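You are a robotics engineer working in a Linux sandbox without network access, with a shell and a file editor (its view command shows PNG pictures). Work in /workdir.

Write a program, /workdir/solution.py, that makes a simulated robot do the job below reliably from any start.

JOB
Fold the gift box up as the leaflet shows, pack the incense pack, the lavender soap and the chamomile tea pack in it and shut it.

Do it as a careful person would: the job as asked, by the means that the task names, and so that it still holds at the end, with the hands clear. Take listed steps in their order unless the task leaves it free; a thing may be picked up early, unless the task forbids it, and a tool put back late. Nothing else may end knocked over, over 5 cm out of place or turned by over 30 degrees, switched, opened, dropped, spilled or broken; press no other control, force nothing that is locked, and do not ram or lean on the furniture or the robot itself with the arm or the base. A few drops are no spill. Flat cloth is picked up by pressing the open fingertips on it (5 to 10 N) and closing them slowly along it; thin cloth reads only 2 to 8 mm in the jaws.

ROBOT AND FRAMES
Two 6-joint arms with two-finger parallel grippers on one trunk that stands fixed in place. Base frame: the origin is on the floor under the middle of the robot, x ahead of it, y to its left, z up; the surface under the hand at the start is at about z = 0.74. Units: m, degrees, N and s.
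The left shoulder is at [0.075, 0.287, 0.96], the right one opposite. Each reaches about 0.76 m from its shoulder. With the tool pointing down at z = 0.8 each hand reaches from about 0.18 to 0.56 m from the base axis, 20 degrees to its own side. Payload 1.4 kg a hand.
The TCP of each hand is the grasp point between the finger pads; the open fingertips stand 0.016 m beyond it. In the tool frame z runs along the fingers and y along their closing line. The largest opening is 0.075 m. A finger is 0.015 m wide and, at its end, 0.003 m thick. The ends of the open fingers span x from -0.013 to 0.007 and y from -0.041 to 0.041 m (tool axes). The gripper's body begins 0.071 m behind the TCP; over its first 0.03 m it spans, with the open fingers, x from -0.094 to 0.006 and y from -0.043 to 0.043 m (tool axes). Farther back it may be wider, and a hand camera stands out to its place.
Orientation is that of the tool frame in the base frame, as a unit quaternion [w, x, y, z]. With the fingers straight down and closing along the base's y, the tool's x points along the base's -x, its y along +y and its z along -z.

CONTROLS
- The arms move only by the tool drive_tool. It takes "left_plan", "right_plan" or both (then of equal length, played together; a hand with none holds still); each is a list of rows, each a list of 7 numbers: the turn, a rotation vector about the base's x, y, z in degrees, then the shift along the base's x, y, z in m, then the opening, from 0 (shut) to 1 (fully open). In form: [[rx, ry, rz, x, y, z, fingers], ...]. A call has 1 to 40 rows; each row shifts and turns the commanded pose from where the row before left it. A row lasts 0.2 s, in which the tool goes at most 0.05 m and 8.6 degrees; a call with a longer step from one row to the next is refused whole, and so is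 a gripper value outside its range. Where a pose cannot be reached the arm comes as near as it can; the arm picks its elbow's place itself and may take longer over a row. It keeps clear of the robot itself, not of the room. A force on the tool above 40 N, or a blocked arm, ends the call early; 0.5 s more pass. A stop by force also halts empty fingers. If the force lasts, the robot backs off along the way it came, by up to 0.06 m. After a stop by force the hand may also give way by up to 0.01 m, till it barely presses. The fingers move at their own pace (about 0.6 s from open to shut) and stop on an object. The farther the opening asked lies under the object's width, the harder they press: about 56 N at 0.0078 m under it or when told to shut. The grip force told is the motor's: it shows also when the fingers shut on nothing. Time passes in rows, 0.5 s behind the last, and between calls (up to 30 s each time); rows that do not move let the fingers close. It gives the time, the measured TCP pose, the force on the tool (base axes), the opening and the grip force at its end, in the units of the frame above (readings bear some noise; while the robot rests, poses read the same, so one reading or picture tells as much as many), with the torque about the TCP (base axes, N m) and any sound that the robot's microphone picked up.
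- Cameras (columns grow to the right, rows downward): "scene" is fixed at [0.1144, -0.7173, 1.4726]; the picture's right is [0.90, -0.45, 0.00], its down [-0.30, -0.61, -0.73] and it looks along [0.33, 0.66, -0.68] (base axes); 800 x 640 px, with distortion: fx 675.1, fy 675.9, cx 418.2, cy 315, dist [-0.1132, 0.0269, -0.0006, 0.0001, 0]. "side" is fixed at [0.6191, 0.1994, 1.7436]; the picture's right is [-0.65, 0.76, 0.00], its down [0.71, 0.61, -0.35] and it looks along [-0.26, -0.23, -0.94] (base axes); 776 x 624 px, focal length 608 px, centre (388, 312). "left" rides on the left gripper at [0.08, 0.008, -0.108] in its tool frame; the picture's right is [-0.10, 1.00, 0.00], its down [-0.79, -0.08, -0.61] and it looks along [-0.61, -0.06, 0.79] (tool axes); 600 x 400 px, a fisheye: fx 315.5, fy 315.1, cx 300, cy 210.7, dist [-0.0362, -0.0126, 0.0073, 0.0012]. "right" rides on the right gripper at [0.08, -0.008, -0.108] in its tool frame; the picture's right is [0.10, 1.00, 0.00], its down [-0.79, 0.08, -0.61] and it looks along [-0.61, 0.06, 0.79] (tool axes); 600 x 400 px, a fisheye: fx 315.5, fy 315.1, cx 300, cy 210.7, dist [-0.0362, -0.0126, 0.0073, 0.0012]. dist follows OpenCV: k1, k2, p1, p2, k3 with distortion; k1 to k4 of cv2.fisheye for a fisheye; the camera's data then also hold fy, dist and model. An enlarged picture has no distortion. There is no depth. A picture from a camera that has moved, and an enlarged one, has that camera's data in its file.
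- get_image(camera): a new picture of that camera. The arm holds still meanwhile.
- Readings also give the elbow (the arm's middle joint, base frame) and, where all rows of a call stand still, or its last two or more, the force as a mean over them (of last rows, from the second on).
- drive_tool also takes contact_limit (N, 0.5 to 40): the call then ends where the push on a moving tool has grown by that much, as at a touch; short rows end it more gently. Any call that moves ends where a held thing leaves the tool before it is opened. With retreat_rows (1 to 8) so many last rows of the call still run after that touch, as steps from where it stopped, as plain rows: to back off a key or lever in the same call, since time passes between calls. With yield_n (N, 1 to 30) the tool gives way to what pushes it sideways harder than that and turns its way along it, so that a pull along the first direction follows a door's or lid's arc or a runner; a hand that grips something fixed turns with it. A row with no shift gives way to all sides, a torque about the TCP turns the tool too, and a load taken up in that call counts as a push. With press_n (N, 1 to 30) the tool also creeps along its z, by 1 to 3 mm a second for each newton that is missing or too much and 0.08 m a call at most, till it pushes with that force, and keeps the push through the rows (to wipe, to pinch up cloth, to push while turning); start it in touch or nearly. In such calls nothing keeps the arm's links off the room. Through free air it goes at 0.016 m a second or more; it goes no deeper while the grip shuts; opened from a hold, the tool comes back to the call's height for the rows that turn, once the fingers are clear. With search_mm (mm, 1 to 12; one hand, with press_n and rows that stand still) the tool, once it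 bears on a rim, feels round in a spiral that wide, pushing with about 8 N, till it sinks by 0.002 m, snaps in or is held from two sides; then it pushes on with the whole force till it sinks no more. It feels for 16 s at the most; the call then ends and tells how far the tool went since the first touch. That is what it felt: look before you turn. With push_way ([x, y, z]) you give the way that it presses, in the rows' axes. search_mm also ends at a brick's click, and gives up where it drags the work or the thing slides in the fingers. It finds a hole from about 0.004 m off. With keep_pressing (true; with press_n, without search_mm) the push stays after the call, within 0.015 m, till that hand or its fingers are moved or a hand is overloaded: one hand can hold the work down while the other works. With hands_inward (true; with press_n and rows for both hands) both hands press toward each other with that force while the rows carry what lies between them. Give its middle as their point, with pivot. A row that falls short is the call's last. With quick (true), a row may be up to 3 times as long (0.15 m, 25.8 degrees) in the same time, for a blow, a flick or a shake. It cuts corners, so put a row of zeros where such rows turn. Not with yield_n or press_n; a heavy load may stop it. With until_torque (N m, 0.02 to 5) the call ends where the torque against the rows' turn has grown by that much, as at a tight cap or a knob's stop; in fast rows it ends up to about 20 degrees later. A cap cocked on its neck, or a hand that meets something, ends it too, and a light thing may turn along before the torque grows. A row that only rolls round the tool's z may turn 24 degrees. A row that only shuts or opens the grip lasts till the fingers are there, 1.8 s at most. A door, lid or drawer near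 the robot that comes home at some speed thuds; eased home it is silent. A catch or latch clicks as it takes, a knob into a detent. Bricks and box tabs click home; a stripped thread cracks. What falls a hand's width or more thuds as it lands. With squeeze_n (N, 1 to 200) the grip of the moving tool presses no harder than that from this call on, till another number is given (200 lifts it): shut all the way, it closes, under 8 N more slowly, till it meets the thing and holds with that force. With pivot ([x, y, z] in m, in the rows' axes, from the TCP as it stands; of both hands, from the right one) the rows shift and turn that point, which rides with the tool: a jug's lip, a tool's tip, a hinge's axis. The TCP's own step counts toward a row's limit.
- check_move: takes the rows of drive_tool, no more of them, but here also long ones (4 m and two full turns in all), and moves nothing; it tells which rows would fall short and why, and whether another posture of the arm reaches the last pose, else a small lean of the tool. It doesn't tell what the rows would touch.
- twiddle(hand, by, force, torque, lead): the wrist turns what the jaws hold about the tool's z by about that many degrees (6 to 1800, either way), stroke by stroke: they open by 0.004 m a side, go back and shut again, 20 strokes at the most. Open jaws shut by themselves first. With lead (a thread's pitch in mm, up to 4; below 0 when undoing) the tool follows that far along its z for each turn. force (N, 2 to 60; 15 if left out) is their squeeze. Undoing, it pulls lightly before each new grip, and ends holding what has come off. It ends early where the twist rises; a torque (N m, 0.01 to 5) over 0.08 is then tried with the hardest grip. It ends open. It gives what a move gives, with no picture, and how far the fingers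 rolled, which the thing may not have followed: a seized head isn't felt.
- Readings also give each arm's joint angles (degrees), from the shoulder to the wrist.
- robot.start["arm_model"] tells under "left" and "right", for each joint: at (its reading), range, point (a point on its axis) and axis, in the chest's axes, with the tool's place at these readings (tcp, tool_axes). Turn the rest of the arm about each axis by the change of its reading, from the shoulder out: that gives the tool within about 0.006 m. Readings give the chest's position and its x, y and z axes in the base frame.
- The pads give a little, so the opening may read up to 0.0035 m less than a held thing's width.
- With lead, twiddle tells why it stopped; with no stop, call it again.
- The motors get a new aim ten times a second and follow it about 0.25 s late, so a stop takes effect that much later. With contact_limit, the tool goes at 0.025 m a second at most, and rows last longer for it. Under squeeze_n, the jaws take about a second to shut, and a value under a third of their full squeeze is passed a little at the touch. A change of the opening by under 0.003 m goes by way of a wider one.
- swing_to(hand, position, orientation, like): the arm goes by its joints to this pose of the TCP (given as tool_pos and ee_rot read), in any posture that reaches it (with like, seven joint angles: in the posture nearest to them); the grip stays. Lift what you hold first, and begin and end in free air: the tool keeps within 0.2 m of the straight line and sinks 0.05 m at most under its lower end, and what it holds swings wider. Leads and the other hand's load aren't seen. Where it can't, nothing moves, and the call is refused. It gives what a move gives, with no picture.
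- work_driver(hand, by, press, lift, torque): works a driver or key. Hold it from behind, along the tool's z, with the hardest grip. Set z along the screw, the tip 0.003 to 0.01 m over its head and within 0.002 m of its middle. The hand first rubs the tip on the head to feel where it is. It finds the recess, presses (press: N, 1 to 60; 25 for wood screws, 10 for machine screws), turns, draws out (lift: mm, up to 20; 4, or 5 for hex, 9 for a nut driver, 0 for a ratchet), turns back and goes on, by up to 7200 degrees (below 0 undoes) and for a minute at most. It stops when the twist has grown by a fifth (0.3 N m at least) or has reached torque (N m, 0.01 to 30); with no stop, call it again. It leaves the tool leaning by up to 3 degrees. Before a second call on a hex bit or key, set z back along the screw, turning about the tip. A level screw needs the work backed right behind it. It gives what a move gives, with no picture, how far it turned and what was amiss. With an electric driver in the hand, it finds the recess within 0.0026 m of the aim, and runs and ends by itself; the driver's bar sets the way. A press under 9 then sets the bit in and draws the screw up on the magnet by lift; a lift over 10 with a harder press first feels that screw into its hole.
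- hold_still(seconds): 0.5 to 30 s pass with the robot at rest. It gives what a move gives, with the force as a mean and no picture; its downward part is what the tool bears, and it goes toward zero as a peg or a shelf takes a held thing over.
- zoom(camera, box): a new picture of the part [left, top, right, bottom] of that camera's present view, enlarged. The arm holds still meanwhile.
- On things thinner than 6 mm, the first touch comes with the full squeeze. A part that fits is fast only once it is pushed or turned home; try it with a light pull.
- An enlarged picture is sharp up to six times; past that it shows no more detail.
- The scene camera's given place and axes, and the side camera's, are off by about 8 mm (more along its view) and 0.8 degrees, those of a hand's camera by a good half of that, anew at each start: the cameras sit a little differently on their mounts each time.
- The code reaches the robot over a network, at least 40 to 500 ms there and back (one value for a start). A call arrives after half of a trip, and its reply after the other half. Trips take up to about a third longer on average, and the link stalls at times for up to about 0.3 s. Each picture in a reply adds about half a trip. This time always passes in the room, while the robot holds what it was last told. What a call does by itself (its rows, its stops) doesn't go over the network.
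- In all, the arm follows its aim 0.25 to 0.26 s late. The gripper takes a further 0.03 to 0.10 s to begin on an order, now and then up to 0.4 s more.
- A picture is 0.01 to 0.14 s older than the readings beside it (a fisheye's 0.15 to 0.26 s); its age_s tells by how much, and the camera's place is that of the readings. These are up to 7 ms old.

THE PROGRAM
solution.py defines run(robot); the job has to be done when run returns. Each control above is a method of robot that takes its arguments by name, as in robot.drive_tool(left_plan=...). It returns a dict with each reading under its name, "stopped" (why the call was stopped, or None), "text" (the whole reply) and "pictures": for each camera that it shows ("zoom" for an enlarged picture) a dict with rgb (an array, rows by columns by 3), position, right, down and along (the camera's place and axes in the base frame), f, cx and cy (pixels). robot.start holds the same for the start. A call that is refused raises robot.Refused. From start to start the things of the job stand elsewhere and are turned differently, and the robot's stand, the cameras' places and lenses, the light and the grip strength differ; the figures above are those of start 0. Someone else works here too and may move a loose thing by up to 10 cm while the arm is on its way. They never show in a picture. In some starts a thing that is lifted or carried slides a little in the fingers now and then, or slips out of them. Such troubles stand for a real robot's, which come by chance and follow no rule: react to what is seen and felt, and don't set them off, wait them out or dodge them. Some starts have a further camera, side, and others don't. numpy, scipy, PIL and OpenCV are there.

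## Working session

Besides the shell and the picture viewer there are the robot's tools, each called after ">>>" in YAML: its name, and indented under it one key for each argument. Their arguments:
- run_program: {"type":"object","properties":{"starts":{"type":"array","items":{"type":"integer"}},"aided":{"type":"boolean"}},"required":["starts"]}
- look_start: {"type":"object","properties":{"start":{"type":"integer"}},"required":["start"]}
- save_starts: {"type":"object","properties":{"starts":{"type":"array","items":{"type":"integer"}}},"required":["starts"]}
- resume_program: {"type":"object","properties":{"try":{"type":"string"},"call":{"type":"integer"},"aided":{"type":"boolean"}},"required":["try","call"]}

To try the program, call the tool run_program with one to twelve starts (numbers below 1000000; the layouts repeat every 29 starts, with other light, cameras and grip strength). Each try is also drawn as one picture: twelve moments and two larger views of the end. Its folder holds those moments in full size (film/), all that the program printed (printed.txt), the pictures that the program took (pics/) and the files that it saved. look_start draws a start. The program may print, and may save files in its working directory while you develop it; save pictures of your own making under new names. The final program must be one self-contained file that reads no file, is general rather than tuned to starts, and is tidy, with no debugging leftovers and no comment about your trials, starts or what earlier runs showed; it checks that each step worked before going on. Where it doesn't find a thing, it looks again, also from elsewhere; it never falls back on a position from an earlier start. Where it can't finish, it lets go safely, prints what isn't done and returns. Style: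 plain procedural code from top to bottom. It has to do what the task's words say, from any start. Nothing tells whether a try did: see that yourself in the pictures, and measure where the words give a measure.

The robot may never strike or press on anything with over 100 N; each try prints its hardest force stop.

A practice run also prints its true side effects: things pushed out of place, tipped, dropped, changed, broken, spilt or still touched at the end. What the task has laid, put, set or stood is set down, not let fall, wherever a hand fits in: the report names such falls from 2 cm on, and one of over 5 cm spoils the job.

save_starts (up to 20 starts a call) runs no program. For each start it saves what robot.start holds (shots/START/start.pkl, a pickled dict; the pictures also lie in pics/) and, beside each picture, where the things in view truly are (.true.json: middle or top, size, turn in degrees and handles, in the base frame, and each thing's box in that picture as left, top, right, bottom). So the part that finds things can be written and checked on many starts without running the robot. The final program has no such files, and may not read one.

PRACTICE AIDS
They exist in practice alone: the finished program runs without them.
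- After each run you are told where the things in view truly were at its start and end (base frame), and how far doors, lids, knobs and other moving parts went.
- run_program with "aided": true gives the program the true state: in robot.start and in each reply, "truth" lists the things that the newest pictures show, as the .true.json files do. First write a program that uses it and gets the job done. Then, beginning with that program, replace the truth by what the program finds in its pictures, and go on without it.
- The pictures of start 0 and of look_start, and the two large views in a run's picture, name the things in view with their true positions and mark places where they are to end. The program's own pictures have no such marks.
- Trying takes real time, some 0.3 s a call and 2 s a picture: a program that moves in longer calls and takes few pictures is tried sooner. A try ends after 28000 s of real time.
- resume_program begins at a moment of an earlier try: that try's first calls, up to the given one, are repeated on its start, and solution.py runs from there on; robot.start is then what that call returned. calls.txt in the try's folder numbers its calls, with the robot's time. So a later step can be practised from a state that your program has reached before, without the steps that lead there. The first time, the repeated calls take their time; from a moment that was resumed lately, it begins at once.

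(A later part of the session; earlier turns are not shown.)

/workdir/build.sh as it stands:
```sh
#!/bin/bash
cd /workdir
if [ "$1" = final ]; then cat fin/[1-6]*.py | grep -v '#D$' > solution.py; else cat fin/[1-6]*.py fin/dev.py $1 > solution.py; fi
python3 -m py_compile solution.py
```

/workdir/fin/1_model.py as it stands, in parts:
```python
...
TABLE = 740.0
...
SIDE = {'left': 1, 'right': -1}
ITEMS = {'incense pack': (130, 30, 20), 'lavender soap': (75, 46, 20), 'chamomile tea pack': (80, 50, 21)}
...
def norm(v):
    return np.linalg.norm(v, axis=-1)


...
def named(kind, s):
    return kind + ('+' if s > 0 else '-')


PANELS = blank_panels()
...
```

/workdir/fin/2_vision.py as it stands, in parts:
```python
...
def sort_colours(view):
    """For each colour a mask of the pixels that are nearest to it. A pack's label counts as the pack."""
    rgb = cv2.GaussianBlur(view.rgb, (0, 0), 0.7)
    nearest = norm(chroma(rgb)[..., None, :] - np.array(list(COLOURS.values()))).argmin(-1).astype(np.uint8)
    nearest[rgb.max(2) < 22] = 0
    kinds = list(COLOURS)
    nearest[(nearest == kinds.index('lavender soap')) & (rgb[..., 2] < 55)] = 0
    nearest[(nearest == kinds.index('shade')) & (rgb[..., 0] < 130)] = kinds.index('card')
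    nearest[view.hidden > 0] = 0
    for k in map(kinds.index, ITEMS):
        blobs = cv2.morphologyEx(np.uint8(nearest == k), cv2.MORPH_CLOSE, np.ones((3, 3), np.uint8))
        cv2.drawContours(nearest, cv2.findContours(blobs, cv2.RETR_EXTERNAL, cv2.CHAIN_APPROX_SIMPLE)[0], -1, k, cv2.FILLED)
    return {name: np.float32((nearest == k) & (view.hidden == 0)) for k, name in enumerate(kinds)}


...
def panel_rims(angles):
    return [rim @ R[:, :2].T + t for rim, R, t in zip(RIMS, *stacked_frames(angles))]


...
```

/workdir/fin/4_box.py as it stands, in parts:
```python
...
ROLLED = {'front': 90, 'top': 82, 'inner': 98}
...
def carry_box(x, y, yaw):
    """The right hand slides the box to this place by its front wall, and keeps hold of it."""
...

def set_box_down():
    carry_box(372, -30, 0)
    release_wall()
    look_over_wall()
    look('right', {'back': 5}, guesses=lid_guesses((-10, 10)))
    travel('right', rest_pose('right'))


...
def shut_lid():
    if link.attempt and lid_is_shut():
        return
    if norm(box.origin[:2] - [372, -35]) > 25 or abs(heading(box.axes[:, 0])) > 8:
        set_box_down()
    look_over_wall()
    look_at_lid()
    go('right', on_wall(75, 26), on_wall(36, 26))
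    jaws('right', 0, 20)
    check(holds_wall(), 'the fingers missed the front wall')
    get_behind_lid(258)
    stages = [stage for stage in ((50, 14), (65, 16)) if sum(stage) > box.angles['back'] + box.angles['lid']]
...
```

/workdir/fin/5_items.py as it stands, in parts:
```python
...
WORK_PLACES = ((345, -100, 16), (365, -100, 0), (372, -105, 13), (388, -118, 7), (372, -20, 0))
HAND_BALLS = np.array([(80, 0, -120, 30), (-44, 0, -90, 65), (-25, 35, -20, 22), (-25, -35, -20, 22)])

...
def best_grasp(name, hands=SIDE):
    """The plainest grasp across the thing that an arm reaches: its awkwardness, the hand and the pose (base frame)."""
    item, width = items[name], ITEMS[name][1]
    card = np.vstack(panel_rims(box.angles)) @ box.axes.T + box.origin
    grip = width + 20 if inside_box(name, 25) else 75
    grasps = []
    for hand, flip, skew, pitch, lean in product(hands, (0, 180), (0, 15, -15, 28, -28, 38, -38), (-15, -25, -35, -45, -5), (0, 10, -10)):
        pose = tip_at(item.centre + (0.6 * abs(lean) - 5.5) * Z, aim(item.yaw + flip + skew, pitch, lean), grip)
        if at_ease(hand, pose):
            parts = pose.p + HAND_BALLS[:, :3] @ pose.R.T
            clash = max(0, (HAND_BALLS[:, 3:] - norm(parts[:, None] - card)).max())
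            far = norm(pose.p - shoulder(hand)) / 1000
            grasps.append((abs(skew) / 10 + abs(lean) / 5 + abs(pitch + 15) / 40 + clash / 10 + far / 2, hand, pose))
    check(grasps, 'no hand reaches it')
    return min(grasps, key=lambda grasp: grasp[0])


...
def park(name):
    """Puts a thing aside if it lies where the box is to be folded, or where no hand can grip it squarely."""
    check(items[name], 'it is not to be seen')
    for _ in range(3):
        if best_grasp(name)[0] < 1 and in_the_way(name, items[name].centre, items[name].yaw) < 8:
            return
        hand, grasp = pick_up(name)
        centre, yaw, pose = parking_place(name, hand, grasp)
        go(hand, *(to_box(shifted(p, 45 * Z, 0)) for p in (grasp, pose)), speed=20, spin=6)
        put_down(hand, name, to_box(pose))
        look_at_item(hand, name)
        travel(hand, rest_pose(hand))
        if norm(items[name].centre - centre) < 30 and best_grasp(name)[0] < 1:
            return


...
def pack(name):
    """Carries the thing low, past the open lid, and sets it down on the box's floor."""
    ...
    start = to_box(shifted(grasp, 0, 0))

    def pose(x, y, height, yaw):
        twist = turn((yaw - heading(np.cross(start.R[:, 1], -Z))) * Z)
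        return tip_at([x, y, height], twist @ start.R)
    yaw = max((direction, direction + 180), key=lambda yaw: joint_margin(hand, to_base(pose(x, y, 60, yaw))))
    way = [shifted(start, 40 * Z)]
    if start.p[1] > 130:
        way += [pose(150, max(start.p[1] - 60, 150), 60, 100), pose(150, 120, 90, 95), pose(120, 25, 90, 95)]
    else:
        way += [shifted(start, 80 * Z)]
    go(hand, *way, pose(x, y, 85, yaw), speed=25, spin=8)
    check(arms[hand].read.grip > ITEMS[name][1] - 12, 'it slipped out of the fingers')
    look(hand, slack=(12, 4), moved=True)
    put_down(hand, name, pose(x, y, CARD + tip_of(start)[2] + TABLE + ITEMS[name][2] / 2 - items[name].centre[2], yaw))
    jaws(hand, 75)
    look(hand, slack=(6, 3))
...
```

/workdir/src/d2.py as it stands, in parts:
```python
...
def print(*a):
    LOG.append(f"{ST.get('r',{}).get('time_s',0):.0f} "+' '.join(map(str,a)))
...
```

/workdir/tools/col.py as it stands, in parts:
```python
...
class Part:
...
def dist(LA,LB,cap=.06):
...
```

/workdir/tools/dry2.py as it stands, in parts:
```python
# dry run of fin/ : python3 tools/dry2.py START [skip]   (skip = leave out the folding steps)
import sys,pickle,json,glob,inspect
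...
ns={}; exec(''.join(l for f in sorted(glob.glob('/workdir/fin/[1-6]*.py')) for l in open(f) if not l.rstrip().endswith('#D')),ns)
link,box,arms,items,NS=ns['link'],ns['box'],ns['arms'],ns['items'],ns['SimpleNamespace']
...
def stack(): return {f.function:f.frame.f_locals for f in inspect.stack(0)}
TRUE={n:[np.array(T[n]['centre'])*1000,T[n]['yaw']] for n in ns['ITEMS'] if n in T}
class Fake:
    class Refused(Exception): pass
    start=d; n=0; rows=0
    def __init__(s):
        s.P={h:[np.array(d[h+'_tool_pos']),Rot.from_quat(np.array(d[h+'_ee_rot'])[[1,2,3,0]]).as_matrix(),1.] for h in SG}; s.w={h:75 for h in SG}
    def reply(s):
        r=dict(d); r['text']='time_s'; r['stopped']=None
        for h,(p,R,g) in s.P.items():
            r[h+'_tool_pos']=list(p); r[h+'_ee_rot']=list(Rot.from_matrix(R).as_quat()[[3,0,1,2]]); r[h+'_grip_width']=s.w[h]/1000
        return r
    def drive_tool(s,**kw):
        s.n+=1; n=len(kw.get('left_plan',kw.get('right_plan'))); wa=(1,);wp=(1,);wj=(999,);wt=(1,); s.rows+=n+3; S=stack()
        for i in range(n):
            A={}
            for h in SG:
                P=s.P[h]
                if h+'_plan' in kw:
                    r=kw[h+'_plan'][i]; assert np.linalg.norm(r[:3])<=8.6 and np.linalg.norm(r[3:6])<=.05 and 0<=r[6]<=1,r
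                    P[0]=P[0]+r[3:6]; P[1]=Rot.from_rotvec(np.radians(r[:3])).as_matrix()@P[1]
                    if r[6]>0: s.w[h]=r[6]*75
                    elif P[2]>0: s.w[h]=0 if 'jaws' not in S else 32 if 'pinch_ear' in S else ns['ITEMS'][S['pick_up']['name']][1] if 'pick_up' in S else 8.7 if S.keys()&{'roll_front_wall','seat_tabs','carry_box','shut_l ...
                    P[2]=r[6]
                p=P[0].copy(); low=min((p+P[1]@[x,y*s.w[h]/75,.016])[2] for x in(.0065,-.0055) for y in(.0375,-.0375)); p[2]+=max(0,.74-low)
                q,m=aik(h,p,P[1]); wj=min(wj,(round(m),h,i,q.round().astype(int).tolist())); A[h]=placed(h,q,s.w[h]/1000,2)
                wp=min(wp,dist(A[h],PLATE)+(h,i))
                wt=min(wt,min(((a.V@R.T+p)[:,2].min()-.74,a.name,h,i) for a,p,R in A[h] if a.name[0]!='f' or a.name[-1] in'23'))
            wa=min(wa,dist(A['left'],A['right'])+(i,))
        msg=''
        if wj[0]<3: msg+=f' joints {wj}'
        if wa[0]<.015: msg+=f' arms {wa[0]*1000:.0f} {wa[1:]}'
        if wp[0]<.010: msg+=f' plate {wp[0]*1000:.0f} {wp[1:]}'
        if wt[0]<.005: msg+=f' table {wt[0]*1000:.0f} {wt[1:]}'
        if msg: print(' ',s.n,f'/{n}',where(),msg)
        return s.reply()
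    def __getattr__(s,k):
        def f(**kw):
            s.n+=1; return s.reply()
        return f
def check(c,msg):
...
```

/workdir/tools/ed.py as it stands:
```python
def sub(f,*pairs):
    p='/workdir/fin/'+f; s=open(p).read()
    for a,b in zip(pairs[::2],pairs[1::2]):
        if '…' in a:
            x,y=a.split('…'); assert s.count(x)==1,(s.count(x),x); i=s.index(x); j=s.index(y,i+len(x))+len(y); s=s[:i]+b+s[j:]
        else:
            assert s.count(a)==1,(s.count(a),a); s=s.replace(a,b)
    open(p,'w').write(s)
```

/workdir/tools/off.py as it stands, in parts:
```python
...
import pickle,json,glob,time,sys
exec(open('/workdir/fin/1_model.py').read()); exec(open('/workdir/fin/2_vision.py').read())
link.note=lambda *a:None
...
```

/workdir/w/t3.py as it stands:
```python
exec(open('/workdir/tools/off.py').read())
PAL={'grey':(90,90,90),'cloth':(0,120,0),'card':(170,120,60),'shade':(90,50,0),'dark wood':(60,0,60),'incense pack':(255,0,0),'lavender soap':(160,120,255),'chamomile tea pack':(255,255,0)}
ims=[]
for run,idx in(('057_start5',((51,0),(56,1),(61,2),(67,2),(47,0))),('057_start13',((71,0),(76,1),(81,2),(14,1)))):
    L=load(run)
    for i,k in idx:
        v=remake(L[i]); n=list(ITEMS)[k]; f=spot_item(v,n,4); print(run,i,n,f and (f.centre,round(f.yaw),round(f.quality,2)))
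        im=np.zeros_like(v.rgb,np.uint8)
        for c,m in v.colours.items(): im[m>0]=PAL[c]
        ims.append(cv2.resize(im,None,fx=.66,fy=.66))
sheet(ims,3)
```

```bash
cd /workdir && python3 - <<'EOF'
exec(open('/workdir/tools/ed.py').read())
sub('2_vision.py',"""    for k in map(kinds.index, ITEMS):…cv2.FILLED)
""","""    soap = kinds.index('lavender soap')
    rims = cv2.morphologyEx(np.uint8(nearest == soap), cv2.MORPH_CLOSE, np.ones((3, 3), np.uint8))
    for rim in cv2.findContours(rims, cv2.RETR_EXTERNAL, cv2.CHAIN_APPROX_SIMPLE)[0]:
        cv2.fillConvexPoly(nearest, cv2.convexHull(rim), soap)
""","A pack's label counts as the pack.","The soap's white label counts as soap.",
"""    soap = kinds.index('lavender soap')
""","","""    nearest[(nearest == kinds.index('lavender soap')) & (rgb""","""    soap = kinds.index('lavender soap')
    nearest[(nearest == soap) & (rgb""")
s=open('tools/dry2.py').read()
s=s.replace("""            wa=min(wa,dist(A['left'],A['right'])+(i,))
""","""            wa=min(wa,dist(A['left'],A['right'])+(i,))
            if S.keys()&{'pack','travel','let_go','survey'} and hasattr(box,'angles') and len(box.angles)>3:
                if i==0: BP=boxparts()
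                for h in SG:
                    if h+'_plan' in kw:
                        L=list(A[h])
                        if 'pack' in S and s.P[h][2]==0 and 'start' in S['pack']:
                            g=S['pack']['grasp']; it=items[S['pack']['name']]; M=ns['reflection']()
                            Q=(ns['cuboid'](ns['ITEMS'][S['pack']['name']],it.centre,it.yaw)-g.p)@g.R*[1,link.mirror,1]/1000
                            L.append((col.Part(Q,'item'),s.P[h][0],s.P[h][1]))
                        wb=min(wb,dist(L,BP)+(h,i))
""").replace("wt=(1,);","wt=(1,); wb=(1,);").replace("""        if msg: print""","""        if wb[0]<(.004 if 'put_down' in S else .015): msg+=f' box {wb[0]*1000:.0f} {wb[1:]}'
        if msg: print""").replace("class Fake:","""def boxparts():
    out=[]
    for n,(R,t) in ns['panel_frames'](box.angles).items():
        if n and n!='floor':
            P=np.array([(*p,z) for p in ns['PANELS'][n][3] for z in(-1.4,1.4)])
            out.append((col.Part(((P@R.T+t)@box.axes.T+box.origin)*[1,link.mirror,1]/1000,n),np.zeros(3),np.eye(3)))
    return out
class Fake:""")
open('tools/dry2.py','w').write(s)
EOF
python3 w/t3.py | grep soap; (python3 tools/dry2.py 13 > w/d0.txt 2>&1 & python3 tools/dry2.py 5 > w/d1.txt 2>&1; wait); cat w/d0.txt w/d1.txt | cut -c1-150
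```

```text
057_start5 56 lavender soap (array([407. , -49.1, 748.4]), -85, np.float64(0.39))
057_start13 76 lavender soap (array([380.1, -37.7, 748.7]), 106, np.float64(0.58))
057_start13 14 lavender soap (array([ 324.5, -287.1,  750.8]), 55, np.float64(0.82))
start 13
  put incense left [610. 430. 750.] 167
  put lavende right [ 340. -430.  750.] -155
  put chamomi right [ 580. -340.  750.] -176
  FAILED fold the far side up the fingers find no hold on the ear
  FAILED fold the near side up the fingers find no hold on the ear
  put incense left [372.  16. 750.] -180
  put lavende right [408. -49. 750.] 90
  put chamomi right [336. -49. 750.] 90
The gift box is folded, packed and shut.
  calls 321 rows 3360
start 5
  put incense right [ 580. -370.  750.] 172
  put chamomi left [490. 370. 750.] -171
  FAILED fold the far side up the fingers find no hold on the ear
  FAILED fold the near side up the fingers find no hold on the ear
  put incense right [372.  16. 750.] -180
  253 /3 pack/pick_up  box 9 ('hand3', 'wing+', 'left', 1)
  254 /2 pack/pick_up/settle  box 5 ('hand3', 'wing+', 'left', 0)
  255 /4 pack/pick_up/nudge  box -1 ('hand3', 'lid', 'left', 1)
  256 /5 pack/pick_up/jaws  box 1 ('hand3', 'lid', 'left', 0)
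  257 /26 pack  box 0 ('hand3', 'lid', 'left', 0)
  put lavende left [408. -49. 750.] 90
  269 /35 pack  box 12 ('f-2', 'wing+', 'left', 19)
  put chamomi left [336. -49. 750.] 90
The gift box is folded, packed and shut.
  calls 298 rows 3135
```

```bash
cd /workdir && python3 - <<'EOF'
exec(open('/workdir/tools/ed.py').read())
sub('5_items.py',"""def best_grasp(name, hands=SIDE):…    grip = width""",'''def best_grasp(name, hands=SIDE, card=None):
    """The plainest grasp across the thing that an arm reaches past the box, or past these points of `card`: its
    awkwardness, the hand and the pose (base frame)."""
    item, width = items[name], ITEMS[name][1]
    card = np.vstack(panel_rims(box.angles)) @ box.axes.T + box.origin if card is None else card
    grip = width''',
"(HAND_BALLS[:, 3:] - norm(","(HAND_BALLS[:, 3:] + 20 - norm(",
"""    for _ in range(3):
        if best_grasp(name)[0] < 1 and in_the_way""","""    for _ in range(3):
        if best_grasp(name, card=OPEN_BOX)[0] < 1 and in_the_way""",
"< 30 and best_grasp(name)[0] < 1:","< 30 and best_grasp(name, card=OPEN_BOX)[0] < 1:",
"HAND_BALLS = ","OPEN_BOX = np.vstack(panel_rims({'back': 24, 'lid': 16, 'wing+': 90, 'wing-': 90, 'flap': 73})[5:]) + [*PACKING_PLACE, TABLE]\nHAND_BALLS = ",
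"pose(150, max(start.p[1] - 60, 150), 60, 100), pose(150, 120, 90, 95), pose(120, 25, 90, 95)]","pose(160, max(start.p[1] - 60, 150), 60, 100), pose(155, 110, 90, 95), pose(120, 25, 90, 95)]")
sub('4_box.py',"    carry_box(372, -30, 0)","    carry_box(*PACKING_PLACE, 0)","def set_box_down():","PACKING_PLACE = (372, -30)\n\n\ndef set_box_down():","box.origin[:2] - [372, -35]) > 25","box.origin[:2] - PACKING_PLACE) > 25")
s=open('tools/dry2.py').read()
s=s.replace("""        return r
    def drive""","""        if stack().get('touch',{}).get('dx')==6: r[ns['real']('right')+'_tool_pos'][2]+=.003
        return r
    def drive""")
open('tools/dry2.py','w').write(s)
EOF
python3 -c "
exec(open('/workdir/fin/1_model.py').read()); print(list(PANELS))"
```

```text
['floor', 'front', 'top', 'inner', 'back', 'lid', 'flap', 'side+', 'ear+', 'rear+', 'tab+', 'wing+', 'side-', 'ear-', 'rear-', 'tab-', 'wing-']
```

```bash
cd /workdir && python3 - <<'EOF'
exec(open('/workdir/tools/ed.py').read())
sub('5_items.py',"OPEN_BOX = np.vstack(panel_rims({…TABLE]\n","""OPEN = {**{named(kind, s): 90 for kind in ('side', 'ear', 'rear', 'wing') for s in (1, -1)}, **ROLLED, 'back': 24, 'lid': 16, 'flap': 73}
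OPEN_BOX = np.vstack(panel_rims(OPEN)) + [*PACKING_PLACE, TABLE]
""")
EOF
(python3 tools/dry2.py 5 > w/d0.txt 2>&1; for s in 0 2 4 6 8 10 12 14 16 18; do python3 tools/dry2.py $s skip; done >> w/d0.txt 2>&1 &  for s in 1 3 7 9 11 13 15 17 19; do python3 tools/dry2.py $s skip; done > w/d1.txt 2>&1; wait); cat w/d0.txt w/d1.txt | grep -v "put \|gift box is\|calls" | cut -c1-170
```

```text
start 5
  FAILED fold the far side up the fingers find no hold on the ear
  FAILED fold the near side up the fingers find no hold on the ear
start 0
  56 /3 pack/pick_up  box 10 ('hand3', 'lid', 'left', 0)
  57 /2 pack/pick_up/settle  box 8 ('hand3', 'lid', 'left', 0)
  58 /4 pack/pick_up/nudge  box 12 ('hand3', 'lid', 'left', 0)
  60 /21 pack  box 6 ('hand3', 'wing+', 'left', 11)
  63 /3 pack/put_down/jaws  box 4 ('f-2', 'side-', 'left', 0)
start 2
start 4
start 6
  11 /3 park/pick_up  plate 6 ('f-3', 'plate', 'left', 1)
  12 /2 park/pick_up/settle  plate 6 ('f-3', 'plate', 'left', 0)
  13 /4 park/pick_up/nudge  plate 6 ('f-3', 'plate', 'left', 2)
start 8
start 10
start 12
start 14
start 16
start 18
start 1
  71 /32 pack  box 15 ('f-2', 'wing+', 'left', 16)
start 3
start 7
start 9
  86 /32 pack  box 15 ('f-3', 'wing+', 'left', 16)
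start 11
start 13
start 15
start 17
  1 /11 find_blank/survey  joints (2, 'right', 0, [27, 15, 80, 86, 90, 20])
start 19
```

```bash
cd /workdir && sed -i "s/if stack().get('touch',{}).get('dx')==6:/if stack().get('touch',{}).get('dx')==6 and 'nudge' in stack():/" tools/dry2.py && sed -i 's|+ clash / 10 +|+ clash / 4 +|' fin/5_items.py && (python3 tools/dry2.py 0 > w/d0.txt 2>&1 & python3 tools/dry2.py 11 > w/d1.txt 2>&1; wait); cat w/d0.txt w/d1.txt | cut -c1-150; ./build.sh
```

```text
start 0
  put lavende left [550. 340. 750.] -175
  47 /15 fold_side  table -2 ('hand1', 'left', 12)
  73 /15 fold_side  table 1 ('hand1', 'left', 12)
  put incense right [372.  16. 750.] -180
  put lavende left [408. -49. 750.] 90
  234 /3 pack/pick_up  box 10 ('hand3', 'lid', 'left', 0)
  235 /2 pack/pick_up/settle  box 8 ('hand3', 'lid', 'left', 0)
  236 /4 pack/pick_up/nudge  box 12 ('hand3', 'lid', 'left', 0)
  238 /21 pack  box 6 ('hand3', 'wing+', 'left', 11)
  put chamomi left [336. -49. 750.] 90
The gift box is folded, packed and shut.
  calls 267 rows 2893
start 11
  put incense right [ 370. -430.  750.] 157
  put lavende right [ 610. -310.  750.] 179
  58 /15 fold_side  table -2 ('hand1', 'left', 12)
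  84 /15 fold_side  table 1 ('hand1', 'left', 12)
  put incense right [372.  16. 750.] -180
  put lavende right [408. -49. 750.] -90
  put chamomi left [336. -49. 750.] 90
The gift box is folded, packed and shut.
  calls 279 rows 3006
```

```bash
cd /workdir && sed -i 's|(HAND_BALLS\[:, 3:\] + 20 - norm(|(HAND_BALLS[:, 3:] + 32 - norm(|' fin/5_items.py && (for s in 0 2 4 6 8 10 12 14 16 18; do python3 tools/dry2.py $s skip; done > w/d0.txt 2>&1 &  for s in 1 3 5 7 9 11 13 15 17 19; do python3 tools/dry2.py $s skip; done > w/d1.txt 2>&1; wait); cat w/d0.txt w/d1.txt | grep -v "put.* \[\(372\|408\|336\)\.\|gift box is\|calls" | cut -c1-170 | sed 's/  put \(...\)[a-z]* \(.\)[a-z]* \[ *\([0-9]*\)\. *\([-0-9]*\).*/\1:\2\3,\4/' | tr '\n' ' ' | sed 's/start/\n/g'; ./build.sh
```

```text
 0 lav:l550,340 cha:l400,370 
 2 lav:l490,370 cha:l340,370 
 4 inc:r610,-340 cha:l370,370 
 6   11 /3 park/pick_up  plate 6 ('f-3', 'plate', 'left', 1)   12 /2 park/pick_up/settle  plate 6 ('f-3', 'plate', 'left', 0)   13 /4 park/pick_up/nudge  plate 6 ('f-3', 'plate', 'left', 2) lav:l340,430 
 8 inc:r610,-370 lav:l610,310 cha:l400,370 
 10 lav:l580,310 cha:l400,370 
 12 inc:r520,-430 lav:l340,370 cha:l490,370 
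 14 inc:r370,-430 cha:l490,370 
 16 inc:r340,-430 lav:l580,310 cha:l370,370 
 18 inc:r490,-430 lav:l610,430 
 1 lav:l340,370 cha:l580,310   71 /32 pack  box 15 ('f-2', 'wing+', 'left', 16) 
 3 inc:r490,-430 lav:l610,370 cha:l460,370 
 5 inc:r580,-370 lav:l610,400 cha:l460,370 
 7 inc:r520,-520 lav:l610,310 cha:l430,370 
 9 inc:r430,-490 lav:l430,370 cha:l610,310   86 /32 pack  box 15 ('f-3', 'wing+', 'left', 16) 
 11 inc:r370,-430 lav:r610,-310 
 13 inc:l610,430 lav:r340,-430 cha:r580,-340 
 15 lav:l610,310 cha:l460,370 
 17   1 /11 find_blank/survey  joints (2, 'right', 0, [27, 15, 80, 86, 90, 20]) inc:r580,-400 lav:l610,310 cha:l490,370 
 19 inc:r430,-490 lav:l580,310 cha:l400,370 
```

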